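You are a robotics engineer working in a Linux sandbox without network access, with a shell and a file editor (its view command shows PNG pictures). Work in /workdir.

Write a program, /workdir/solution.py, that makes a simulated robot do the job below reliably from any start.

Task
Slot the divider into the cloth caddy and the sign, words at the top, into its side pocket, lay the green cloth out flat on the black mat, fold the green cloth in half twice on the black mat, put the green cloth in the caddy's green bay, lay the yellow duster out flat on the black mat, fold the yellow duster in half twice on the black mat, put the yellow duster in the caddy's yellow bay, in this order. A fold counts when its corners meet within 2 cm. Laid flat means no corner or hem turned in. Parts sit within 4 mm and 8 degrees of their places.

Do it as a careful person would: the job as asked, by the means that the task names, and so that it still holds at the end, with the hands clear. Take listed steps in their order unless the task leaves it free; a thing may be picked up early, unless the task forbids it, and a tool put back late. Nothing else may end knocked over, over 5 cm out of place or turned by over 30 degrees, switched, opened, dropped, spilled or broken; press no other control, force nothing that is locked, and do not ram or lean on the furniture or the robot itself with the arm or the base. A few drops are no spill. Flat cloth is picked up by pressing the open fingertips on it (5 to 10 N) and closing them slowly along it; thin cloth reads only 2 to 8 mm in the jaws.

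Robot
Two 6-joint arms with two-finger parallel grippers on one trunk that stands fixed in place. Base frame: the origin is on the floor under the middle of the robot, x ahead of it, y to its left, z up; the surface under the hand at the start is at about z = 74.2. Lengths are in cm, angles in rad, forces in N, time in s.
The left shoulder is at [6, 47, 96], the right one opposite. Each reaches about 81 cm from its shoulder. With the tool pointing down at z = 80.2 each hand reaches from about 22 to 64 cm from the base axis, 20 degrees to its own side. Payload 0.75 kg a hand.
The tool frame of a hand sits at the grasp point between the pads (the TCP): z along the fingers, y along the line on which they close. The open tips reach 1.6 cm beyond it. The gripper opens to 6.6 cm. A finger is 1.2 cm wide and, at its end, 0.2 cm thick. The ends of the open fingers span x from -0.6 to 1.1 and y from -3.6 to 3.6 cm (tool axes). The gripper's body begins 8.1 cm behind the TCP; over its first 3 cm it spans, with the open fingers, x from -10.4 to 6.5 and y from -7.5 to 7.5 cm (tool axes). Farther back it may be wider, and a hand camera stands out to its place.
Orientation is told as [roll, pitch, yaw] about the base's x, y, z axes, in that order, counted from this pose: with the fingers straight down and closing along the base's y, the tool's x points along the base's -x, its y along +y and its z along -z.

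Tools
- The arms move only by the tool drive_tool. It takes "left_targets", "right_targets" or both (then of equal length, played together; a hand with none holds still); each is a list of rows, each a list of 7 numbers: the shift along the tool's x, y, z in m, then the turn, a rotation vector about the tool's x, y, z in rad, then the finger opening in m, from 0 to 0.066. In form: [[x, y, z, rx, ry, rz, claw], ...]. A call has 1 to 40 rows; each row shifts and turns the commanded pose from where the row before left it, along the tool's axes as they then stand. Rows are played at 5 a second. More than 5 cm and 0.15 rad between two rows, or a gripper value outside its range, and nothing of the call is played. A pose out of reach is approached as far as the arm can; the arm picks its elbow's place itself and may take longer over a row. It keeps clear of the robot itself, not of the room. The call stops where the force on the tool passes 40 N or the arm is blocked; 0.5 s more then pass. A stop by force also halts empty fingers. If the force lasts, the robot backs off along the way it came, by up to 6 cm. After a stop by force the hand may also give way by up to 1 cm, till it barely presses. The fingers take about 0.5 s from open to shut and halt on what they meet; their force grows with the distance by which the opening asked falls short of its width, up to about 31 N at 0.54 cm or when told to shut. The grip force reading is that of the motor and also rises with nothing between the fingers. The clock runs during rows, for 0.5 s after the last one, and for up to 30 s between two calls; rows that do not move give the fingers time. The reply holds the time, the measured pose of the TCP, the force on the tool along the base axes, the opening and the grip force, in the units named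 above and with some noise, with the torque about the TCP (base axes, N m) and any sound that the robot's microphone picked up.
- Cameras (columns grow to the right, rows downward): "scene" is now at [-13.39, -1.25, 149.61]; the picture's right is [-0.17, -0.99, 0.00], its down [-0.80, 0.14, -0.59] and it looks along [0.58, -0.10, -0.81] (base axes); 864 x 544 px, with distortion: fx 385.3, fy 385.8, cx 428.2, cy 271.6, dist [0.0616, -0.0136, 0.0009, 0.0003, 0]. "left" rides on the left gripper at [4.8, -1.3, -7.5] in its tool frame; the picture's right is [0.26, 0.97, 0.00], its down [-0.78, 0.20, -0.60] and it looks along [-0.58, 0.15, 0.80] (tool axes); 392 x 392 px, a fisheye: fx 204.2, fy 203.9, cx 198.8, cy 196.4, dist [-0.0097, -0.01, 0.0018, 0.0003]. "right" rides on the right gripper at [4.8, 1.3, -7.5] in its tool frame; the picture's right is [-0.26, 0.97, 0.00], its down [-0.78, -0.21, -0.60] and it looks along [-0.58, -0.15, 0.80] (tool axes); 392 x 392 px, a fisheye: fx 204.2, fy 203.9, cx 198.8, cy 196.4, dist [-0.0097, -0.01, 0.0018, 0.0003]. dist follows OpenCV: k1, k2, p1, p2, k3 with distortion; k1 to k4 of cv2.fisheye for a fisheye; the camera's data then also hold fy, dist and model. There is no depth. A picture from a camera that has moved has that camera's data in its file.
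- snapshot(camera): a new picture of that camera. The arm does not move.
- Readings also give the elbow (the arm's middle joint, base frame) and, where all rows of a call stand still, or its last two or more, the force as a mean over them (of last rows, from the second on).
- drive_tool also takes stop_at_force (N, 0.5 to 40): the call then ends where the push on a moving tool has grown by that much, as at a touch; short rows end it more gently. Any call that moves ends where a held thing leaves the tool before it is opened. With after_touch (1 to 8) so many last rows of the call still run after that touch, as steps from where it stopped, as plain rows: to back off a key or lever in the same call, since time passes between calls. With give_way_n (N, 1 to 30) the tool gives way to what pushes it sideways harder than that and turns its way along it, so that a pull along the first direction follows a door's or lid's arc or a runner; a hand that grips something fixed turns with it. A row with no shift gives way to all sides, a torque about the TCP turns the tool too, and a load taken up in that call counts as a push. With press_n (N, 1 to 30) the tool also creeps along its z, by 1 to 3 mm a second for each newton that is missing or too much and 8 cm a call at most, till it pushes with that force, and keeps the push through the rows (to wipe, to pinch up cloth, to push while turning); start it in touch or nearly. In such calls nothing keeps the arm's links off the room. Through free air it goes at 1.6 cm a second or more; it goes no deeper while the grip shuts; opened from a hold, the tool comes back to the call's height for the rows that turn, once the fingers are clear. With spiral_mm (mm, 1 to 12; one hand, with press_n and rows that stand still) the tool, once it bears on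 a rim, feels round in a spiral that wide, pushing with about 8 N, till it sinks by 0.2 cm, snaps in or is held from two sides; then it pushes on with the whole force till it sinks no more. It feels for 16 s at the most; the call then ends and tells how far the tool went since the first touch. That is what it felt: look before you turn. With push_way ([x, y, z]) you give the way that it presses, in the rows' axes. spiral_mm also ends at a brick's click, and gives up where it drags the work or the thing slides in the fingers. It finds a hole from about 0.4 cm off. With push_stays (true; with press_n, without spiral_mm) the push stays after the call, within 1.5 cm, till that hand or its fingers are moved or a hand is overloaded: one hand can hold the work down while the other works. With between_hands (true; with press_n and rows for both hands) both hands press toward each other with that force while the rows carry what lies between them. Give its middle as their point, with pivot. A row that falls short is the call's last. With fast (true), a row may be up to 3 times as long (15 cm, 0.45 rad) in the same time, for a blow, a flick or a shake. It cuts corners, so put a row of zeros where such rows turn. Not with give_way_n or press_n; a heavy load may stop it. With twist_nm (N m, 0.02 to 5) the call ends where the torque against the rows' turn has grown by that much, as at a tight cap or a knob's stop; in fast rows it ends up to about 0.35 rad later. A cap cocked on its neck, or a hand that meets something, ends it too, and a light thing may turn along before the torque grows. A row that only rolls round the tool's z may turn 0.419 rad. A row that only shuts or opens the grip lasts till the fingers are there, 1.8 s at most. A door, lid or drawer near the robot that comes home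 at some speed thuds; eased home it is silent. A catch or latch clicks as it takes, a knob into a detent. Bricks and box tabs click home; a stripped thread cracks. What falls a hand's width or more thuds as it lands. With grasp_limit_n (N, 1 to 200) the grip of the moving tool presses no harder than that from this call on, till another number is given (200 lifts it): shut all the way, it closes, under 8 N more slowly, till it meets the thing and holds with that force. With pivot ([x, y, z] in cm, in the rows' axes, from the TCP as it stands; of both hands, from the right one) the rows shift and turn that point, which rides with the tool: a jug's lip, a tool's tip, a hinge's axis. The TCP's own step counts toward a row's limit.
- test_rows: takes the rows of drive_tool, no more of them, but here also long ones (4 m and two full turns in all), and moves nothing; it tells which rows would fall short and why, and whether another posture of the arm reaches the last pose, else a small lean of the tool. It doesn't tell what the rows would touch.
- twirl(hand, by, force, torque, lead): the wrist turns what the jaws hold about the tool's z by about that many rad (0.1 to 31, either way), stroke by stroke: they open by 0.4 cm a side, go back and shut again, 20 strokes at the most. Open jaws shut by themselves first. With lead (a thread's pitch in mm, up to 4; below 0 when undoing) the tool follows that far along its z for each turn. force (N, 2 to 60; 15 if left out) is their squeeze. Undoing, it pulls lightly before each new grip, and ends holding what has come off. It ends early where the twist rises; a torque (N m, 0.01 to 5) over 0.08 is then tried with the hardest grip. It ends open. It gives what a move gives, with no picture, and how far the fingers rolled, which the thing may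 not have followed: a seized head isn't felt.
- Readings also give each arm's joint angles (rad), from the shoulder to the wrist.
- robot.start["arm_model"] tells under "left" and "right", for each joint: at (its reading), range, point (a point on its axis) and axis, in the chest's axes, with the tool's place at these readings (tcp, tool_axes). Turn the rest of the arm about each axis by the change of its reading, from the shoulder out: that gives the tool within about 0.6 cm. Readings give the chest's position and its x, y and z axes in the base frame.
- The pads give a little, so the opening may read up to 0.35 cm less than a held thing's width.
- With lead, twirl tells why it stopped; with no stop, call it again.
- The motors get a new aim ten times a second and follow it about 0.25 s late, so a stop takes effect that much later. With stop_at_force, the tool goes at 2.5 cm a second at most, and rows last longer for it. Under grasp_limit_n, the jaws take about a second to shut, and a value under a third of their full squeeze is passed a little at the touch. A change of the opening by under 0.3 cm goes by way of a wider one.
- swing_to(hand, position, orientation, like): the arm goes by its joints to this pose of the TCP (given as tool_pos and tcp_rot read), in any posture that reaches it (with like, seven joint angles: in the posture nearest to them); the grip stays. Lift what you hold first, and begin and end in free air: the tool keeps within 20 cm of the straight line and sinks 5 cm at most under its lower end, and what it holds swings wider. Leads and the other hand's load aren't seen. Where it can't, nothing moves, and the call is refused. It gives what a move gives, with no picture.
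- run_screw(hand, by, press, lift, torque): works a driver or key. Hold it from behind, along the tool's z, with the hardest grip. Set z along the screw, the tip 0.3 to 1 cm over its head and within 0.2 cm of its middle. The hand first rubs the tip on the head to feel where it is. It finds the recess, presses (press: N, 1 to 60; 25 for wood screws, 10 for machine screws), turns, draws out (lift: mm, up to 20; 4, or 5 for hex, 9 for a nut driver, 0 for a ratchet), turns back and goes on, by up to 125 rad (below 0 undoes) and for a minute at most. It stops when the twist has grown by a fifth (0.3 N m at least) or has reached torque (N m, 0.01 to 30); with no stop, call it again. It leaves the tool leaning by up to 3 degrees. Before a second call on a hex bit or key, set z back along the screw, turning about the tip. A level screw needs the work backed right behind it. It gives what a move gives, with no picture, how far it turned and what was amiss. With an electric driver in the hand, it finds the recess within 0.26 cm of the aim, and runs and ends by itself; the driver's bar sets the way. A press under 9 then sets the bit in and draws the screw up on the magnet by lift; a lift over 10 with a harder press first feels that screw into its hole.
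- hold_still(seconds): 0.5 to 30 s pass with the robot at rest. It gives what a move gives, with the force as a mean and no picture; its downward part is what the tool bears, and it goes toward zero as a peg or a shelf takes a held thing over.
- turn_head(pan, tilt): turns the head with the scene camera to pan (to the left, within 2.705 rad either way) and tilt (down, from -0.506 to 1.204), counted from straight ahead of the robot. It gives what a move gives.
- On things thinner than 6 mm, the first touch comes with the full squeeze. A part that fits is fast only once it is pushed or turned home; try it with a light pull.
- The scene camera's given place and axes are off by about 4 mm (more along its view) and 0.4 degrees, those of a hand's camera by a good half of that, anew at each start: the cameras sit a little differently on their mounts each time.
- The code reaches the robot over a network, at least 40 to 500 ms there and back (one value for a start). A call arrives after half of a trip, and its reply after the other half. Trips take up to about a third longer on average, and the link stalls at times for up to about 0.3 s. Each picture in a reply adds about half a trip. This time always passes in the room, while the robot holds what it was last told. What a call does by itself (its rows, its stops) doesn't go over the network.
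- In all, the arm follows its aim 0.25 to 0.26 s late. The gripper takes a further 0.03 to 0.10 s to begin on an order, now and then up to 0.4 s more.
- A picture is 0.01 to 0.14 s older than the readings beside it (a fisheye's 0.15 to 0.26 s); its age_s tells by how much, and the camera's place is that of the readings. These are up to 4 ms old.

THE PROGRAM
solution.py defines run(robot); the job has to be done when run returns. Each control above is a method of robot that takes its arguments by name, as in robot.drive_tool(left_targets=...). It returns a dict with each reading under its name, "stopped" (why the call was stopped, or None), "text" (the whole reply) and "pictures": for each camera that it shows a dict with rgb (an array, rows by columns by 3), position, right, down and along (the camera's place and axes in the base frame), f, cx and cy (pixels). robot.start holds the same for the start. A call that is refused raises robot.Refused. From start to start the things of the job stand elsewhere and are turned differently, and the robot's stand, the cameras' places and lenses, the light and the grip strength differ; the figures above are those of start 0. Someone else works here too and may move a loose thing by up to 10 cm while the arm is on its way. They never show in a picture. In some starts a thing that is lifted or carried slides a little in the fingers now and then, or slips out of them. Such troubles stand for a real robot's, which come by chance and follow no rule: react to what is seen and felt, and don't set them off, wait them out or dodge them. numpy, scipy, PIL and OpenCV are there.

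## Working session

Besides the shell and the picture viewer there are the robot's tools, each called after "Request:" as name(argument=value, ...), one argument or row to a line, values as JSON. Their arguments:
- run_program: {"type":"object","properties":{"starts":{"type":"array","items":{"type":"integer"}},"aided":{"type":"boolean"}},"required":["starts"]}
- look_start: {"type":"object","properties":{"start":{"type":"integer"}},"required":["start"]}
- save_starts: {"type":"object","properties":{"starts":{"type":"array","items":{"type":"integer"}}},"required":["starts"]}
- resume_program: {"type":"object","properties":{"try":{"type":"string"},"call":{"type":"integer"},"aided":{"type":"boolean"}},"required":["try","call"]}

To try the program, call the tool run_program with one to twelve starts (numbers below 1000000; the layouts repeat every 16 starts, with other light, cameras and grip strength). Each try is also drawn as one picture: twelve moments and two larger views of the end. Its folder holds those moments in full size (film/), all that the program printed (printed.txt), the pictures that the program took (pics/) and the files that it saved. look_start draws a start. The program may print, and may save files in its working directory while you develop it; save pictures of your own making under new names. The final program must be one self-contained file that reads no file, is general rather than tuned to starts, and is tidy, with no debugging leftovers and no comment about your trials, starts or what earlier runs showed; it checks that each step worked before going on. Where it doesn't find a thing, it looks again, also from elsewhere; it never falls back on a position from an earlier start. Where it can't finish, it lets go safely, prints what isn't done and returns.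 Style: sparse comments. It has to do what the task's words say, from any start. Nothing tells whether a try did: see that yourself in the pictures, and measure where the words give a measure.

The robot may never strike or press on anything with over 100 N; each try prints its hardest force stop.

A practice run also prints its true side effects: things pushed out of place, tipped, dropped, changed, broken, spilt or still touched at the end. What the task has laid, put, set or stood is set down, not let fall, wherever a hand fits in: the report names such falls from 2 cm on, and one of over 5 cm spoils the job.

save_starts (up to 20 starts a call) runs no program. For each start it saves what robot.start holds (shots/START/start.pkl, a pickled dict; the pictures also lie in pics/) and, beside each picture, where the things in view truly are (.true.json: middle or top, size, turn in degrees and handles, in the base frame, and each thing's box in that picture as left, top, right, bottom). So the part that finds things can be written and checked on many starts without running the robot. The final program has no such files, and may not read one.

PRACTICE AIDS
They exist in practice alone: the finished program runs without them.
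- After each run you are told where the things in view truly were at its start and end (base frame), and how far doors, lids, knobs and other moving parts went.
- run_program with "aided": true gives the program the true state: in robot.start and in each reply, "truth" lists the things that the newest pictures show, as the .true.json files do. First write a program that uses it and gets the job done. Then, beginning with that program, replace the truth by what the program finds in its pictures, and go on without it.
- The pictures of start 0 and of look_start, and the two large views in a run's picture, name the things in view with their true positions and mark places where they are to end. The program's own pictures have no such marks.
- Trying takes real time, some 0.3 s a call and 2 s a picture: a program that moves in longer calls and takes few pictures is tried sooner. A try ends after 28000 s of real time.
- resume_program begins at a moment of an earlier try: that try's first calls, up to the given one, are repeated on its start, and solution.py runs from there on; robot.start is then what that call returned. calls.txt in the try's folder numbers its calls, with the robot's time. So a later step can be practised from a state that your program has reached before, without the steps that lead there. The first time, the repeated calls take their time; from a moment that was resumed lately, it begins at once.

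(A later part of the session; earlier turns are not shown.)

```bash
cd /workdir && cat src/h_spread.py; cat dev/dbg.py; cat dev/p_k.py; cat dev/p_x.py; cat b.sh
```

```text
class Spreader:
    """Opens a cloth out: what trails when it is drawn over the mat is always one of its corners or hems."""

    def __init__(self, hands, colour, side, thickness):
        self.hands, self.world, self.rig = hands, hands.world, hands.rig
        self.colour, self.side, self.thickness = colour, side, thickness
        mat = self.world.mat.pos
        self.near = mat[0] - MAT_SIZE[0] / 2 + 2.0
        self.middle = mat[1] + np.clip(-mat[1], -1.5, 1.5)
        self.rng = np.random.default_rng(0)
        self.doubtful, self.stale, self.smoothed, self.crosswise, self.open_corner = [], 0, 0, False, None

    def square(self, outline):
        """The corners of the spread cloth, anticlockwise from the near right one, and by how much each falls short."""
        box = cv2.boxPoints(cv2.minAreaRect(outline.points.astype(np.float32)))
        box = np.array(sorted(box, key=lambda p: angle_of(p - outline.centre)), float)
        sides = np.linalg.norm(box - np.roll(box, 1, 0), axis=1)
        short = -outline.inside(box)
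        P('   square', round(outline.area / self.side ** 2, 3), sides[:2], short, self.world.on_mat(outline))
        spread = outline.area > 0.92 * self.side ** 2 and np.abs(sides - self.side).max() < 1.8 and short.max() < 3
        return (box, short) if spread and self.world.on_mat(outline, 0.5) else (None, None)

    @staticmethod
    def bulge(outline, a, b):
        return np.abs((outline.between(a, b) - a.xy) @ left_of(unit(b.xy - a.xy))).max()

    def hems(self, outline):
        """Pairs of corners that seem to be the ends of one hem, the likeliest first."""
        found = []
        for a, b in product(outline.corners, repeat=2):
            length = norm(a.xy - b.xy) / self.side
            if 0.72 < length < 1.07 and len(outline.between(a, b)) * outline.plan.step < 1.25 * length * self.side:
                nearness = left_of(unit(b.xy - a.xy))[0]
                score = a.quality + b.quality + 0.2 * abs(nearness) - 3 * max(0.97 - length, 0) - 0.15 * self.bulge(outline, a, b)
                score -= 0.5 * sum(norm(c.xy - xy) < 6 for c in (a, b) for xy in self.doubtful)
                if score > 0.3 and (nearness > -0.5 or not self.hands.held):
                    found.append((score + self.rng.uniform(0, 0.1), a, b))
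        return sorted(found, key=lambda f: -f[0])

    def hem_pinches(self, outline):
        hands, rig = self.hands, self.rig
        held, hands.held, pair = hands.held, {}, None
        for score, a, b in self.hems(outline)[:3]:
            P('   hem', round(score, 2), a.xy, b.xy)
            left, right = (a, b) if a.xy[1] > b.xy[1] else (b, a)
            pair = pair or hands.together(hands.edge_pinches(rig.left, outline, left, left is a),
                                          hands.edge_pinches(rig.right, outline, right, right is a))
        hands.held = held
        return pair

    def tip_pinch(self, arm, outline, depth, partner=None):
        """A pinch at the corner that lies farthest by the measure depth."""
        farthest = max((depth(c.xy) for c in outline.corners), default=0)
        found = []
        for corner in outline.corners:
            # seen from the head, raised folds look like corners on the far side
            hidden = max(-corner.inward @ unit(corner.xy), 0) * (outline.area < 0.4 * self.side ** 2 and partner is None)
            cost = 0.4 * (farthest - depth(corner.xy)) - corner.sharpness + hidden + self.rng.uniform(0, 0.2)
            # held exactly on its diagonal, a cloth hides one free corner under the other
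            opposite = partner is not None and norm(corner.xy - partner) > self.side + 6.5
            for ahead in (True, False) if cost < 2 else ():
                options = {"offsets": (5.0, 6.0, 4.0)} if opposite else {}
                for pinch in self.hands.edge_pinches(arm, outline, corner, ahead, **options)[:1]:
                    towards = 0 if partner is None else pinch.along @ unit(partner - pinch.point)
                    found.append((cost + 0.6 * pinch.cost - 0.5 * towards, pinch))
        return min(found, key=lambda f: f[0])[1] if found else None

    def take_one_layer(self, pinches, outline):
        """Where an edge pinch has caught several layers, a light one farther in takes only the top one."""
        hands, again = self.hands, []
        hands.take(pinches, outline, self.colour)
        for p in pinches:
            pose = p.pose.shifted(-2.2 * p.outer * unit(at(p.pose.axes[:, 1], 0.0)) + at(p.along, 0.0) * 1.5)
            if p.arm.width > 0.18 + 1.3 * self.thickness and p.arm.reaches(pose) and hands.room(p.arm, pose) > 0.8:
                again.append(Pinch(p.arm, pose, p.point, 0.0, p.along))
                again[-1].outer, again[-1].offset, again[-1].bite = p.outer, p.offset + 1.5, 5.7
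        if again:
            hands.let_go(*(p.arm for p in again))
            hands.take(again, outline, self.colour, 8.0)

    def any_pinch(self, outline):
        """A pinch somewhere on the cloth, for when no corner can be had."""
        hands, plan = self.hands, outline.plan
        spots = plan.xy[outline.field > min(2.5, 0.6 * outline.field.max())]
        for spot in spots[self.rng.permutation(len(spots))[:25]]:
            for arm, yaw in product(self.rig.arms, (0.0, np.pi / 2)):
                pinches = hands.ridge_pinches(arm, at(spot, SURFACE + 0.9), heading(self.world.caddy.yaw + yaw), 0.0, 5.5)
                if pinches and spot[0] > self.world.edge + 3:
                    return pinches[0]
        raise Mishap("the cloth is out of reach")

    def trail(self, arm):
        """One hand lets the cloth hang free and draws it out along the table."""
        hands, here, x = self.hands, arm.goal, self.near + 7.5
        top = self.side * 1.41
        if arm is self.rig.left:
            first, way = max(self.world.mat.pos[1] - 12, -12), ((0, top), (14, top - 14), (28, 12), (38, 4), (44, 2))
        else:
            first, way = self.world.mat.pos[1] + 10, ((-6, top), (0, top - 10), (-8, 14), (-16, 4), (-19, 2))
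        tips = [np.array([x, first + y, SURFACE + z]) for y, z in way]
        tips = [at(here.tip + share * (tips[0] - here.tip), SURFACE + z) for share, z in ((0.1, 16), (0.5, top - 5))] + tips
        path = [arm.reaching(tips[0], here.facing)]
        path += [arm.reaching(tip, -arm.side * max(abs(arm.bearing(tip)), 0.9), 0.15) for tip in tips[1:]]
        hands.carry({arm: path[:3]}, 20, rest=4)
        hands.carry({arm: path[3:]}, 20)
        self.crosswise = False
        if arm is self.rig.right:
            hands.let_go(arm)

    def spread(self):
        """Both hands let the cloth hang free, pull it taut and draw it onto the mat."""
        hands, arms = self.hands, self.rig.arms
        span = norm(arms[0].goal.tip - arms[1].goal.tip) - 0.3
        hang = np.array([self.near + 6, self.middle, SURFACE + self.side + 3])
        facings = hands.hang(hang, span)
        while span < 1.41 * self.side - 2:
            span += 2.0
            hands.both([hands.pair(hang, span, facings)], 8, rest=1)
            P('   span', round(span, 1), round(hands.span(), 1))
            if span - hands.span() > 0.8:
                break
        span = hands.span() - 0.6
        is_hem = abs(span + sum(p.offset for p in hands.held.values()) - self.side) < 3
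        length = np.interp(span, [self.side - 2, 1.41 * self.side - 5], [self.side - 1.5, 0.75 * self.side])
        # a pinched hem stays turned in unless it leads the way
        leading = np.array([hands.held[arm].outer * arm.goal.axes[0, 1] for arm in arms])
        towards = is_hem and (leading < 0).all()
        if towards:
            end = self.near + 1.5
            way = [(end + x, SURFACE + z, cant) for x, z, cant in (
                (length + 4, length + 2, -1), (length - 1, length - 2, -1), (0.6 * length, 0.58 * length, -1),
                (0.3 * length, 0.22 * length, -0.6), (3, 2.5, 0), (0, 1.2, 0))]
        else:
            end = self.near + length + 0.8
            way = [(x, z, cant * (x < end - 5)) for x, z, cant in hands.over_edge(length, end, 1.2)]
        middle = self.middle - is_hem * (hands.held[arms[0]].offset - hands.held[arms[1]].offset) / 2
        while middle < self.middle + 8 and hands.room(arms[1], hands.pair(at([end, middle], SURFACE), span, facings)[1].opened(4.5)) < 1.0:
            middle += 0.5
        pairs = [hands.pair(np.array([x, middle, z]), span, facings, cant=0.3 * cant) for x, z, cant in way]
        P('   spread', round(span, 1), 'hem', is_hem, 'leading', leading, 'middle', middle)
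        hands.both(pairs[:1], 15, rest=3)
        hands.both(pairs[1:], [20] * (len(pairs) - 2) + [10])
        self.doubtful = [arm.goal.tip[:2] for arm, lead in zip(arms, leading) if (lead < 0) != towards]
        self.crosswise = not is_hem
        if is_hem:
            hands.let_go(*arms)

    def strokes(self, arm, corner, centre):
        """Ways of stroking out over a corner, the best first."""
        for skew in (0.0, 0.3, -0.3, 0.55, -0.55):
            outward = heading(angle_of(corner - centre) + skew)
            start = corner + 1.9 * unit(centre - corner) - 3.0 * outward
            found = []
            for p in self.hands.ridge_pinches(arm, at(start, SURFACE), left_of(outward), 0.0, 0.6, cant=-X.scant):
                end, p.along = p.pose.shifted(at(2.8 * outward, 0.0), 6.2), outward
                if self.hands.room(arm, end) > 0.5 and arm.reaches(end):
                    found.append(p)
            if found:
                break
        return found

    def smooth(self, outline, corners, short):
        for pair in ((3, 0), (2, 1)):
            options = [self.strokes(arm, corners[k], corners.mean(0)) for arm, k in zip(self.rig.arms, pair) if short[k] > X.short]
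            pinches = len(options) > 1 and self.hands.together(*options) or [found[0] for found in options if found][:1]
            P('   smooth', [len(found) for found in options], len(pinches))
            if pinches:
                self.hands.stroke(pinches, outline, self.colour)

    def open_further(self, outline):
        hands, rig, held = self.hands, self.rig, list(self.hands.held)
        share, hint, self.open_corner, self.smoothed = outline.area / self.side ** 2, self.open_corner, None, 0
        self.stale = 0 if share > 0.8 else self.stale
        pinches = self.hem_pinches(outline) if share > 0.48 and len(held) != 1 and self.stale < 2 else None
        if pinches:
            self.stale += 1
            hands.let_go(*held)
            self.take_one_layer(pinches, outline)
            return self.spread()
        if held:
            keeper = min(held[::-1], key=lambda arm: hands.held[arm].offset > 3.5 or not hands.held[arm].outer)
            hold = keeper.goal.tip[:2]
            hands.let_go(*(arm for arm in held if arm is not keeper))
            pinch = self.tip_pinch(rig.other(keeper), outline, (lambda xy: -xy[0]) if self.crosswise else lambda xy: norm(xy - hold), hold)
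            if pinch is None or norm(pinch.point - hold) < 14 or len(hands.missed) > 1:
                return hands.let_go(keeper)
            self.take_one_layer([pinch], outline) if self.crosswise else hands.take([pinch], outline, self.colour)
            return self.spread()
        self.stale = 0
        pinch = len(hands.missed) < 3 and self.tip_pinch(rig.left, outline, lambda xy: 0.0 if hint is None else -norm(xy - hint))
        if pinch and (hint is not None or share > 0.4):
            self.take_one_layer([pinch], outline)
        else:
            pinch = pinch or self.any_pinch(outline)
            hands.take([pinch], outline, self.colour)
        return self.trail(pinch.arm)

    def carry_on(self):
        """After a mishap: a corner that is still held is kept for the next step."""
        hands = self.hands
        try:
            hands.lift_free()
            if len(hands.held) == 1:
                arm, = hands.held
                if arm.goal.tip[2] > SURFACE + 5:
                    hands.stand_by()
                    self.trail(arm)
                return
        except Mishap:
            pass
        hands.recover()

    def work_on(self, outline):
        """Takes the next step towards a flat cloth; gives its corners once it is."""
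        corners, short = (None, None) if self.hands.held else self.square(outline)
        if corners is not None:
            measure(TOP[0], 'flat%d' % self.smoothed, outline); P('M   short', short)
            if short.max() > X.short and self.smoothed < X.smooth:
                self.smoothed += 1
                return self.smooth(outline, corners, short)
            if short.max() < X.accept:
                return corners
        self.open_further(outline)
        return None


import pickle, time, os, json
np.set_printoptions(precision=2, suppress=True, linewidth=170, legacy='1.25')
def P(*a):
    with open('log.txt','a') as f: print(*a, file=f)
class _Counting:
    def __init__(self,robot): self._r=robot; self.n=0; self.truth={}; self.start=robot.start; self.Refused=robot.Refused; self.time=robot.start.get('time',0)
    def __getattr__(self,name):
        f=getattr(self._r,name)
        def g(**k):
            self.n+=1
            r=f(**k)
            self.time=r.get('time',self.time)
            for t in r.get('truth') or []: self.truth[t['name']]=t
            return r
        return g
ROBOT=[None]; VERBOSE=False
def guarded(fn):
    def run(robot):
        import traceback
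        ROBOT[0]=_Counting(robot)
        try: fn(ROBOT[0])
        except Exception: P(traceback.format_exc()); print('CRASH')
    return run
class _Pk(pickle.Pickler):
    def persistent_id(self,o):
        if isinstance(o,type) and globals().get(o.__name__) is o: return 'C'+o.__name__
        if o is ROBOT[0]: return 'R'
class _Un(pickle.Unpickler):
    def persistent_load(self,p): return ROBOT[0] if p=='R' else globals()[p[1:]]
def checkpoint(w,tag=''):
    n=ROBOT[0].n
    w.rig.reply={k:v for k,v in w.rig.reply.items() if k!='pictures'}
    with open(f'ck{n}.pkl','wb') as f: _Pk(f).dump((w,n,ROBOT[0].truth))
    if tag: P('CHECKPOINT',n,tag,'t',ROBOT[0].time)
def restore():
    run,n=open('/workdir/dev/resume.txt').read().split()
    w,n,ROBOT[0].truth=_Un(open(f'/workdir/runs/{run}/ck{n}.pkl','rb')).load()
    ROBOT[0].n=n
    return w
def T(name):
    t=ROBOT[0].truth.get({GREEN:'green cloth',YELLOW:'yellow duster'}.get(name,name))
    return t
def corners(name):
    t=T(name); return None if t is None else np.array(t['own_corners'])
_cu=World.close_up
def close_up(self,arm,*a,**k):
    v=_cu(self,arm,*a,**k); VERBOSE and P('   close_up',ROBOT[0].n,arm.name,v.fitted,v.surprise[:3],np.degrees(v.surprise[3:])); return v
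World.close_up=close_up
_k=[0]
def save(name,im):
    _k[0]+=1; cv2.imwrite(f'd{ROBOT[0].n:03d}_{_k[0]:02d}_{name}.png',np.ascontiguousarray(im[:,:,::-1]))
def dots(im,px,c=(255,0,255),r=1):
    for q in np.reshape(px,(-1,2)):
        if abs(q).max()<5000: cv2.circle(im,(int(round(q[0])),int(round(q[1]))),r,c,-1)
    return im
_play=Rig.play
def play(self,paths,*a,**k):
    r=_play(self,paths,*a,**k)
    x=[l for l in self.reply['text'].split('\n') if not l.startswith(('left_','right_','chest','head','time','stops so')) and 'joints allow' not in l and "row's line" not in l]
    if x: P('   !',ROBOT[0].n,self.reply['time'],x)
    return r
Rig.play=play
if 'Fitter' in globals():
    _ih=Fitter.in_hand
    def in_hand(self,arm,plate,held):
        h,v=_ih(self,arm,plate,held)
        if h is not None:
            P('   in_hand',h.pos,held.twist_to(h)*[1,1,1,57,57,57],arm.width)
            pose=v.tool@h; save('held',dots(v.rgb.copy(),v.project(pose@plate.edges(pose,v.pos).points)))
        else: P('   LOST',arm.width)
        return h,v
    Fitter.in_hand=in_hand
WALL=time.time()
_ov=World.overview
def overview(self):
    self.last=_ov(self); return self.last
World.overview=overview
def my_corners(w,c):
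    t=T(c); m=T('black mat')
    if t is None or m is None: return None
    return np.array(t['own_corners'])+at(w.mat.pos[:2]-np.array(m['top'])[:2],0.0)
def DBG_look(h,colour,o,tag='look'):
    w=h.world; v=w.last; t=T(colour)
    P('LOOK',ROBOT[0].n,'t',ROBOT[0].time,'wall',round(time.time()-WALL),'held',[a.name for a in h.held],'area',o and round(o.area/28**2,2),t and (t['lies_open'],t['own_corners']))
    if o is None: return
    P('    ',[(tuple(np.round(q.xy,1).tolist()),round(np.degrees(q.angle)),round(q.quality,2)) for q in o.corners])
    sub=Plan(o.centre-23,o.centre+23,46/320); im=sample(v.rgb,v.project(at(sub.xy,SURFACE))).copy()
    for q in o.corners: cv2.circle(im,tuple(int(x) for x in sub.cell(q.xy)[::-1]),int(3+6*q.quality),(255,0,0),1)
    c=my_corners(w,colour)
    if c is not None: dots(im,sub.cell(c)[:,::-1],r=2)
    save(tag,im[::-1,::-1]); keep(v,c,colour,tag)
    w.last=None; checkpoint(TOP[0])
TOP=[None]
def keep(v,c,colour,tag):
    with open(f'h{ROBOT[0].n:03d}_{tag}.pkl','wb') as f: pickle.dump(({k:x for k,x in v.__dict__.items() if k!='tool'},c,colour),f)
def DBG_aim(view,point,o,shift):
    im=view.rgb.copy(); dots(im,view.project(at(o.points[::2]+shift,o.z)),r=0)
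    dots(im,view.project(at(point+shift,SURFACE)),(255,0,0),3)
    save('aim',im[:320,36:356])
def DBG_shot(f,arm,tag):
    v=f.world.view(arm.name); save(tag,v.rgb[:320,36:356][::-1,::-1]); keep(v,my_corners(f.world,f.colour),f.colour,tag+arm.name)
def record(f,tag,**k):
    c=my_corners(f.world,f.colour)
    d=dict(tag=tag,n=ROBOT[0].n,t=ROBOT[0].time,colour='gy'[f.colour==YELLOW],c=None if c is None else np.round(c,2).tolist(),X={k:getattr(X,k) for k in VARY},tips=[np.round(a.pose.tip,2).tolist() for a in f.rig.arms],w=[a.width for a in f.rig.arms],**k)
    with open('rec.jsonl','a') as g: print(json.dumps(d),file=g)
def DBG_note(f,tag):
    w=f.world; v=w.overview(); c=my_corners(w,f.colour); w.last=None
    im=v.rgb.copy()
    if c is not None: dots(im,v.project(c))
    save(tag,im[130:450,290:610]); record(f,tag)
def DBG_hand(sp,arm,tag):
    v=sp.world.close_up(arm,learn=False); keep(v,my_corners(sp.world,sp.colour),sp.colour,tag+arm.name)
    save(tag,v.rgb[:320,36:356][::-1,::-1])
START=int(re.findall(r'start(\d+)',os.getcwd()+'start0')[0])
def DBG_rec(f,tag):
    f.world.overview(); f.world.last=None; record(f,tag)
class X: force=24; opening=6.4; inset=1.5; far=2.0; slk=0.6; sq=200; farforce=24; out=0; scoop=0.9; scforce=5; tow=7.5; scant=0.08; until=9999; once=0; bite=3.2; twice=0; slack=0.4; bias=2.1; limit=0; rows=0; iron=11; short=1.0; smooth=1; accept=2.2; f1=2.2; f2=3.0; looks=14
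Pose.push=0.0; VARY={}
def variant():
    q=open('/workdir/dev/queue.txt').read().split('\n'); open('/workdir/dev/queue.txt','w').write('\n'.join(q[1:]))
    open('/workdir/dev/resume.txt','w').write(' '.join(q[0].split()[:2]))
    for kv in q[0].split()[2:]: k,v=kv.split('='); setattr(X,k,eval(v))
    P('M VARIANT',q[0])
def measure(f,tag,o=None):
    c=my_corners(f.world,f.colour); t=T(f.colour)
    if c is None: return
    box=None if o is None else np.round(sorted(cv2.minAreaRect(o.points.astype(np.float32))[1]),1)
    if tag[:4]=='flat': r='open %.2f sides %s z %s'%(t['lies_open'],np.round([norm(c[k]-c[k-1]) for k in range(4)],1),np.round(c[:,2]-74.2,1))
    elif tag=='f1':
        pairs=min((((0,1),(2,3)),((0,3),(1,2))),key=lambda p:sum(norm(c[a]-c[b]) for a,b in p))
        pairs=sorted([sorted([c[a],c[b]],key=lambda q:q[2]) for a,b in pairs],key=lambda p:-p[0][1])
        r='WORST %.1f '%max(norm(a-b) for a,b in pairs)+' '.join(str(np.round(b-a,1)) for a,b in pairs)
    else:
        d=c[np.argsort(c[:,2])]
        r='XY %.1f 3d %.1f '%(max(norm((a-b)[:2]) for a in c for b in c),max(norm(a-b) for a in c for b in c))+' '.join(str(np.round(q-d[0],1)) for q in d[1:])
    ref=f.world.mat.pos if tag!='stow' else f.world.bay(f.colour).pos
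    P('M','gy'[f.colour==YELLOW],tag,ROBOT[0].n,'t%d'%ROBOT[0].time,r,'box',box,'at',np.round((c.mean(0)-ref)[:2],1))
    record(f,tag,box=None if box is None else box.tolist())
def DBG_above(f,v,plan,z,o):
    c=my_corners(f.world,f.colour); keep(v,c,f.colour,'above')
    sub=Plan(plan.low+6,plan.low+32,26/320); im=sample(v.rgb,v.project(at(sub.xy,z))).copy()
    if o is not None: dots(im,sub.cell(o.points[::2])[:,::-1],(255,0,0),0)
    if c is not None: dots(im,sub.cell(v.on_plane(v.project(c),z))[:,::-1],r=2)
    save('above',im[::-1,::-1])
def cloth(h,colour):
    f=TOP[0]=Folder(Spreader(h,colour,28.0,0.3 if colour==GREEN else 0.15))
    f.work(); P('M DONE',ROBOT[0].time)
VARY.update(inset=(1.2,2.0),farforce=(15,24),force=(19,24),tow=(7.5,11,14.5),smooth=(0,1))
@guarded
def run(robot):
    rig=Rig(robot); w=World(rig); rig.park(); w.survey(); w.calibrate(); f=Fitter(w); f.place(f.divider); f.place(f.sign)
    h=Hands(w); X.until=1180; X.once=1; X.f2=5; X.looks=30
    for k in range(9):
        n=START//2*5+k
        X.inset=VARY['inset'][n%2]; X.farforce=VARY['farforce'][n//2%2]; X.force=VARY['force'][(n//4+n)%2]; X.tow=VARY['tow'][n%3]; X.smooth=(n//2+n//4)%2
        P('M CYCLE',k,{k:getattr(X,k) for k in VARY})
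        cloth(h,(GREEN,YELLOW)[START%2])
@guarded
def run(robot):
    rig=Rig(robot); w=World(rig); rig.park(); w.survey(); w.calibrate(); f=Fitter(w); f.place(f.divider); f.place(f.sign)
    h=Hands(w); cloth(h,GREEN); cloth(h,YELLOW)
#!/bin/bash
cd /workdir; cat src/[a-y]_*.py dev/dbg.py dev/$1.py > solution.py; python -m py_compile solution.py && python dev/lint.py solution.py && echo BUILT $(date)
```

```bash
cd /workdir && cat src/c_arm.py; cat src/a_geom.py
```

```text
SURFACE = 74.2
TIP = 1.6
OPEN = 6.6
ROW_TIME = 0.2
TRIM_LIMIT = np.array([3.0] * 3 + [0.15] * 3)


class Pose:
    """A rigid frame; for a hand also the finger opening and how hard it is to press down."""

    def __init__(self, pos, axes=np.eye(3), grip=None, push=0.0):
        self.pos, self.axes, self.grip, self.push = np.array(pos, float), np.array(axes, float), grip, push

    def __matmul__(self, other):
        if isinstance(other, Pose):
            return Pose(self.pos + self.axes @ other.pos, self.axes @ other.axes)
        return np.asarray(other, float) @ self.axes.T + self.pos

    def inverse(self):
        return Pose(-self.pos @ self.axes, self.axes.T)

    def shifted(self, by, grip=None):
        return Pose(self.pos + by, self.axes, self.grip if grip is None else grip)

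    def raised(self, by, grip=None):
        return self.shifted(UP * by, grip)

    def opened(self, grip):
        return Pose(self.pos, self.axes, grip)

    def twisted(self, twist):
        return Pose(self.pos + twist[:3], turn(twist[3:]) @ self.axes, self.grip)

    def twist_to(self, other):
        return np.r_[other.pos - self.pos, turn_of(other.axes @ self.axes.T)]

    @property
    def yaw(self):
        return angle_of(self.axes[:, 0])

    @property
    def facing(self):
        """Heading of a hand."""
        return angle_of(-left_of(self.axes[:, 1]))

    @property
    def tip(self):
        return self.pos + TIP * self.axes[:, 2]


def level(xy, z, yaw):
    return Pose(at(xy, z), turn(UP * yaw))


def hand_axes(yaw, lean=0.0, cant=0.0):
    """Fingers down and closing across the heading yaw; they lean towards that heading and cant to its left."""
    return turn(UP * yaw) @ turn([cant, 0, 0]) @ turn([0, -lean, 0]) @ POINT_DOWN


def tips_at(tip, axes, grip=None):
    return Pose(tip - TIP * axes[:, 2], axes, grip)


class Arm:
    """One arm: its reach, its command, and how its true pose differs from the read one."""

    SPREAD = np.r_[[0.04] * 6, [0.5, 0.5, 0.15], [0.2] * 3, [0.004] * 3]
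    LOOSENESS = np.diag([0.08] * 3 + [0.003] * 3) ** 2
    FRICTION = np.array([4.0, 10.0, 5.5, 1.0, 1.0, 5.0]) / 1000
    STIFFNESS = np.array([2.4, 2.4, 2.7, 1.1, 1.1, 1.1]) * 1e4

    def __init__(self, name, start):
        self.name = name
        model = start["arm_model"][name]
        points = np.array(model["point"]) + start["chest position"]
        self.shoulder = points[1]
        self.side = np.sign(self.shoulder[1])
        self.upper, self.fore = norm(points[3] - points[1]), norm(points[5] - points[3])
        self.hand = norm(np.array(model["tcp"]) + start["chest position"] - points[5])
        self.information, self.evidence = np.diag(self.SPREAD ** -2), np.zeros(len(self.SPREAD))
        self.offsets = self.evidence.copy()
        self.update(start)
        self.aim = self.sent = self.read.opened(min(self.width, OPEN))
        self.trim, self.lead = np.zeros(6), np.zeros(6)

    def update(self, reply):
        axes = Rotation.from_euler("xyz", reply[self.name + "_tcp_rot"]).as_matrix() @ POINT_DOWN
        self.read = Pose(reply[self.name + "_tool_pos"], axes)
        self.width = reply[self.name + "_grip_width"]
        self.force = np.array(reply.get(self.name + "_mean force", reply[self.name + "_force"]))

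    def links(self, pose):
        wrist = pose.pos - self.hand * pose.axes[:, 2]
        span = wrist - self.shoulder
        out, far = unit(at(span, 0.0)), norm(span)
        rise = np.arcsin(span[2] / far) + np.arccos(
            np.clip((self.upper ** 2 + far ** 2 - self.fore ** 2) / (2 * self.upper * far), -1, 1))
        return out, rise, self.shoulder + self.upper * (np.cos(rise) * out + np.sin(rise) * UP), wrist

    def roll(self, pose):
        """Angle of the last joint."""
        _, _, elbow, wrist = self.links(pose)
        hinge = unit(np.cross(wrist - elbow, pose.axes[:, 2]))
        return float(np.arctan2(hinge @ pose.axes[:, 0], hinge @ pose.axes[:, 1]))

    def slack(self, pose):
        """How far, in cm, the pose lies inside the arm's comfortable range."""
        out, rise, elbow, wrist = self.links(pose)
        fore, z = unit(wrist - elbow), pose.axes[:, 2]
        bend, hinge = np.arccos(np.clip(fore @ z, -1, 1)), unit(np.cross(fore, z))
        span = norm(wrist - self.shoulder)
        return float(min(self.upper + self.fore - 0.6 - span, span - 16, 12 * (rise - 0.19), 12 * (bend - 0.25),
                         12 * (2.1 - bend), 8 * (2.8 - abs(self.roll(pose))), 8 * (hinge @ np.cross(UP, out) - 0.2)))

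    def error_basis(self, pose):
        """Twists of the tool (first nine) and its camera (all) per unit of each unknown offset."""
        out, _, elbow, wrist = self.links(pose)
        across, fore, z = np.cross(UP, out), unit(wrist - elbow), pose.axes[:, 2]
        joints = ((UP, self.shoulder), (across, self.shoulder), (across, elbow), (fore, wrist),
                  (unit(np.cross(fore, z)), wrist), (z, wrist))
        lens = pose @ [4.8, -1.3 * self.side, -7.5]
        turns = [np.r_[np.cross(a, pose.pos - p), a] for a, p in joints + tuple((a, lens) for a in pose.axes.T)]
        shifts = [np.r_[a, 0, 0, 0] for a in (*np.eye(3), *pose.axes.T)]
        return np.array(turns[:6] + shifts + turns[6:]).T

    def error(self, read):
        return self.error_basis(read)[:, :9] @ self.offsets[:9]

    def learn(self, twist, covariance):
        basis, weight = self.error_basis(self.read), np.linalg.inv(covariance + self.LOOSENESS)
        self.information = self.information + basis.T @ weight @ basis
        self.evidence = self.evidence + basis.T @ weight @ twist
        self.offsets = np.linalg.solve(self.information, self.evidence)

    def to_read(self, pose):
        guess = pose.twisted(-self.error(pose))
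        return pose.twisted(-self.error(guess))

    @property
    def pose(self):
        return self.read.twisted(self.error(self.read))

    @property
    def goal(self):
        return self.aim.twisted(self.error(self.aim))

    def reaches(self, *poses, slack=0.0):
        error = self.error(poses[0]) if self.slack(poses[0]) > -6 else np.zeros(6)
        return all(self.slack(p.twisted(-error)) >= slack for p in poses)

    def reaching(self, tip, yaw, lean=0.0, cant=0.0, grip=None, slack=0.5):
        """Pose with the fingertips at tip, leaning and canted as little more than asked as the reach allows."""
        low = tip[2] < SURFACE + 5
        options = [(abs(l - lean) + 1.6 * abs(c - cant) + (l - lean) ** 2, l, c)
                   for l in lean + np.arange(-0.5, 1.3, 0.05) for c in cant + np.arange(-0.7, 0.75, 0.1)
                   if np.hypot(l, c) < (0.7 if low else 1.35)]
        error, best = self.error(tips_at(tip, hand_axes(yaw, lean, cant))), (-np.inf, None)
        for _, l, c in sorted(options):
            pose = tips_at(tip, hand_axes(yaw, l, c), grip)
            room = self.slack(pose.twisted(-error))
            if room >= slack:
                return pose
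            best = max(best, (room, pose), key=lambda b: b[0])
        return best[1]

    def bearing(self, point):
        return angle_of(np.asarray(point)[:2] - self.shoulder[:2])

    def between(self, a, b, share):
        """Pose on the way from a to b, turning the way that the last joint allows."""
        turning = wrap(angle_of(b.axes[:, 1]) - angle_of(a.axes[:, 1]))
        if abs(turning) > 1.0 and min(-a.axes[2, 2], -b.axes[2, 2]) > 0.4:
            expected = self.roll(a) - self.roll(b) + wrap(self.bearing(b.pos) - self.bearing(a.pos))
            turning = expected + wrap(turning - expected)
        rest = turn_of(turn(-UP * turning) @ b.axes @ a.axes.T)
        return Pose(a.pos + share * (b.pos - a.pos), turn(UP * turning * share) @ turn(rest * share) @ a.axes,
                    a.grip + share * (b.grip - a.grip)), abs(turning) + norm(rest)

    def overcome(self, twist, pose):
        """Leads each joint's command by its friction, the way that it is to move."""
        jacobian = self.error_basis(pose)[:, :6]
        if pose.push:
            # the joints are wound up so that the fingertips press straight down and do not skid
            self.lead = np.zeros(6)
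            return jacobian @ (jacobian[2] * -pose.push / self.STIFFNESS)
        step = np.linalg.solve(jacobian, twist)
        self.lead = np.clip(self.lead + 5 * np.sign(step) * np.maximum(np.abs(step) - 3e-4, 0), -self.FRICTION, self.FRICTION)
        return jacobian @ self.lead

    def row_to(self, pose):
        command = pose.twisted(self.trim + self.overcome(self.aim.twist_to(pose), pose))
        shift, spin = (command.pos - self.sent.pos) @ self.sent.axes, turn_of(self.sent.axes.T @ command.axes)
        shift, spin = shift * min(1.0, 4.95 / max(norm(shift), 1e-9)), spin * min(1.0, 0.148 / max(norm(spin), 1e-9))
        self.aim, self.sent = pose, self.sent @ Pose(shift, turn(spin))
        return [float(v) for v in (*(shift / 100), *spin, np.clip(pose.grip, 0, OPEN) / 100)]

    def resume(self, sent):
        self.sent, self.aim = sent, self.read.opened(self.aim.grip)

    def body(self, grip):
        """Points on the outside of the hand, in the tool's frame."""
        fingers = [[x, side * (grip / 2 + y), z] for side in (-1, 1) for z, wide, thick in
                   ((TIP, 0.6, 0.2), (0, 0.8, 1.0), (-1.5, 1.0, 1.8), (-3, 1.3, 3.2), (-4.5, 1.8, 4.2), (-6.5, 2.0, 4.2))
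                   for x in (-wide, wide) for y in (0, thick)]
        rail = [[x, y, z] for x in (-3.5, 3.5) for y in np.linspace(-7.5, 7.5, 7) for z in (-8.1, -11.5)]
        camera = [[x, y - 1.3 * self.side, z] for x in (3.5, 6.5) for y in (-1.4, 1.4) for z in (-6.4, -9)]
        bracket = [[x, y, z] for x in (-7, -10.6) for y in (-3, 0, 3) for z in (-8.1, -11, -14)]
        wrist = [[x, y, z] for x in (-3, 3) for y in (-3.5, 3.5) for z in (-15, -19, -23)]
        return np.array(fingers + rail + camera + bracket + wrist)


class Rig:
    """Moves both arms in true coordinates."""

    def __init__(self, robot):
        self.robot = robot
        self.left, self.right = Arm("left", robot.start), Arm("right", robot.start)
        self.arms = (self.left, self.right)
        self.reply = robot.start

    def other(self, arm):
        return self.right if arm is self.left else self.left

    def note(self, reply):
        self.reply = reply
        for arm in self.arms:
            arm.update(reply)

    def play(self, paths, **options):
        """Plays lists of read poses as rows; gives the reason if it was stopped."""
        first, count, skip = 0, max(len(p) for p in paths.values()), 0
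        while first < count:
            rows, trails = {}, {}
            for arm, path in paths.items():
                rows[arm.name + "_targets"], trails[arm] = [], [(arm.sent, arm.aim)]
                for pose in path[first:first + 40]:
                    rows[arm.name + "_targets"].append(arm.row_to(pose))
                    trails[arm].append((arm.sent, arm.aim))
            self.note(self.robot.drive_tool(**rows, **options))
            stopped, played = self.reply["stopped"], min(count - first, 40)
            short = re.findall(r"(\w+) hand out of reach.*?row (\d+)", self.reply["text"])
            ends = re.findall(r"row (\d+)", stopped or "")[:1] or [number for _, number in short]
            row = min([played] + [max(int(number), 1) for number in ends])
            for arm, trail in trails.items():
                arm.sent, arm.aim = trail[row]
                if stopped and "row's line" in stopped:
                    way = unit(arm.sent.pos - trail[row - 1][0].pos)
                    arm.resume(arm.sent.shifted(way * ((arm.read.pos - arm.sent.pos) @ way)))
                elif stopped or arm.name in dict(short):
                    arm.resume(arm.read)
                elif "press_n" in options:
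                    way = arm.sent.axes @ options["push_way"]
                    arm.resume(arm.sent.shifted(way * ((arm.read.pos - arm.sent.pos) @ way + 0.4)))
            if stopped:
                return stopped
            # a row that falls short ends the call; the rest of the way is taken up a little farther on
            skip += row < played
            first = min(first + row + skip, count - 1) if row < played else first + row
        return None

    def press(self, paths, force, **options):
        """Plays the paths while the hands press down."""
        way = unit(sum(-UP @ arm.sent.axes for arm in paths))
        return self.play(paths, press_n=force, push_way=[float(v) for v in way], **options)

    def move(self, paths, speed=20.0, grip_speed=12.0, rest=0, **options):
        """Moves hands together through equally many true poses; speed (cm/s) may be given per leg."""
        paths = {arm: [p] if isinstance(p, Pose) else list(p) for arm, p in paths.items()}
        legs = max(len(p) for p in paths.values())
        steps = {arm: [arm.aim] for arm in paths}
        for leg, pace in enumerate(np.broadcast_to(speed, legs)):
            ends, count = {}, 1
            for arm, path in paths.items():
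                a, b = steps[arm][-1], arm.to_read(path[min(leg, len(path) - 1)])
                ends[arm] = a, b.opened(a.grip if b.grip is None else b.grip)
                count = max(count, norm(b.pos - a.pos) / (pace * ROW_TIME), arm.between(*ends[arm], 0)[1] / 0.13,
                            abs(ends[arm][1].grip - a.grip) / (grip_speed * ROW_TIME))
            count = int(np.ceil(count))
            for arm, (a, b) in ends.items():
                steps[arm] += [arm.between(a, b, k / count)[0] for k in range(1, count + 1)]
        return self.play({arm: s[1:] + [s[-1]] * rest for arm, s in steps.items()}, **options)

    def settle(self, *arms, within=0.2, angle=0.025, rounds=3, weights=(1, 1, 1)):
        """Trims the command in free air until the hands rest where they are aimed."""
        for _ in range(rounds):
            paths = {}
            for arm in arms:
                miss = arm.read.twist_to(arm.aim)
                if norm(miss[:3] * weights) > within or norm(miss[3:]) > angle:
                    miss *= min(0.8, 1.5 / max(norm(miss[:3]), 1e-6), 0.1 / max(norm(miss[3:]), 1e-6))
                    arm.trim = np.clip(arm.trim + miss, -TRIM_LIMIT, TRIM_LIMIT)
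                    arm.overcome(miss, arm.aim)
                    paths[arm] = [arm.aim] * 2
            if not paths or self.play(paths):
                break

    def grip(self, openings, speed=12.0, rest=1, **options):
        count = max(int(np.ceil(abs(o - arm.aim.grip) / (speed * ROW_TIME))) for arm, o in openings.items())
        return self.play({arm: [arm.aim.opened(g) for g in np.r_[np.linspace(arm.aim.grip, o, count + 1)[1:], [o] * rest]]
                          for arm, o in openings.items()}, **options)

    def parked(self, arm):
        return Pose(at(arm.shoulder + [21, -3 * arm.side, 0], SURFACE + 28), hand_axes(0.0), OPEN)

    def park(self, *arms):
        paths = {}
        for arm in arms or self.arms:
            here, home = arm.goal, self.parked(arm)
            if norm(here.pos - home.pos) > 3:
                inward = unit(at(arm.shoulder - here.pos, 0.0))
                rise = max(SURFACE + 16 - here.pos[2], 0.0)
                paths[arm] = [here.raised(rise / 2), here.shifted(UP * rise + inward * rise / 3), home]
        if paths:
            self.move(paths, 22)
import re
from itertools import islice, product

import cv2
import numpy as np
from scipy import ndimage as ndi
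from scipy.optimize import least_squares
from scipy.spatial.transform import Rotation

UP = np.array([0.0, 0.0, 1.0])
POINT_DOWN = np.diag([-1.0, 1.0, -1.0])


def unit(v):
    v = np.asarray(v, float)
    return v / np.maximum(np.linalg.norm(v, axis=-1, keepdims=True), 1e-9)


def norm(v):
    return float(np.linalg.norm(v))


def turn(vector):
    return cv2.Rodrigues(np.asarray(vector, float))[0]


def turn_of(matrix):
    return Rotation.from_matrix(matrix).as_rotvec()


def wrap(angle, period=2 * np.pi):
    return (angle + period / 2) % period - period / 2


def at(xy, z):
    xy = np.asarray(xy, float)[..., :2]
    return np.concatenate([xy, np.broadcast_to(z, xy.shape[:-1])[..., None]], -1)


def heading(angle):
    return np.array([np.cos(angle), np.sin(angle)])


def angle_of(v):
    return float(np.arctan2(v[1], v[0]))


def left_of(v):
    return np.array([-v[1], v[0]])


class View:
    """A picture with its camera model."""

    def __init__(self, picture):
        self.rgb = np.asarray(picture["rgb"])
        self.pos = np.array(picture["position"], float)
        u, _, vt = np.linalg.svd(np.array([picture[k] for k in ("right", "down", "along")], float).T)
        self.axes = u @ vt
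        self.focal = np.array([picture["f"], picture.get("fy", picture["f"])], float)
        self.centre = np.array([picture["cx"], picture["cy"]], float)
        self.dist = np.array(picture["dist"], float)
        self.fisheye = picture["model"] == "fisheye"

    def project(self, points, pos=None, axes=None):
        p = (np.asarray(points, float) - (self.pos if pos is None else pos)) @ (self.axes if axes is None else axes)
        k = self.dist
        if self.fisheye:
            r = np.maximum(np.hypot(p[..., 0], p[..., 1]), 1e-9)
            t = np.arctan2(r, p[..., 2])
            s = np.minimum(t * t, 3.0)
            xy = p[..., :2] * (t * (1 + s * (k[0] + s * (k[1] + s * (k[2] + s * k[3])))) / r)[..., None]
        else:
            x, y = np.moveaxis(p[..., :2] / np.maximum(p[..., 2:], 1e-3), -1, 0)
            s = np.minimum(x * x + y * y, 3.0)
            g = 1 + s * (k[0] + s * (k[1] + s * k[4]))
            xy = np.stack([x * g + 2 * k[2] * x * y + k[3] * (s + 2 * x * x),
                           y * g + k[2] * (s + 2 * y * y) + 2 * k[3] * x * y], -1)
        return xy * self.focal + self.centre

    def rays(self, pixels):
        pixels = np.asarray(pixels, float)
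        xy = (pixels.reshape(-1, 2) - self.centre) / self.focal
        k = self.dist
        if self.fisheye:
            r = np.maximum(np.linalg.norm(xy, axis=1), 1e-9)
            t = r
            for _ in range(5):
                s = t * t
                t = r / (1 + s * (k[0] + s * (k[1] + s * (k[2] + s * k[3]))))
            d = np.c_[xy * (np.sin(t) / r)[:, None], np.cos(t)]
        else:
            d = unit(at(cv2.undistortPoints(xy[:, None], np.eye(3), k)[:, 0], 1.0))
        return (d @ self.axes.T).reshape(pixels.shape[:-1] + (3,))

    def on_plane(self, pixels, z):
        d = self.rays(pixels)
        return self.pos + d * ((z - self.pos[2]) / np.minimum(d[..., 2], -0.02))[..., None]


def sample(image, pixels, outside=0.0):
    pixels = np.asarray(pixels, np.float32)
    grid = pixels if pixels.ndim == 3 else pixels.reshape(-1, 1, 2)
    out = cv2.remap(image, np.ascontiguousarray(grid), None, cv2.INTER_LINEAR,
                    borderMode=cv2.BORDER_CONSTANT, borderValue=(outside,) * 3)
    return out.reshape(pixels.shape[:-1] + image.shape[2:])
```

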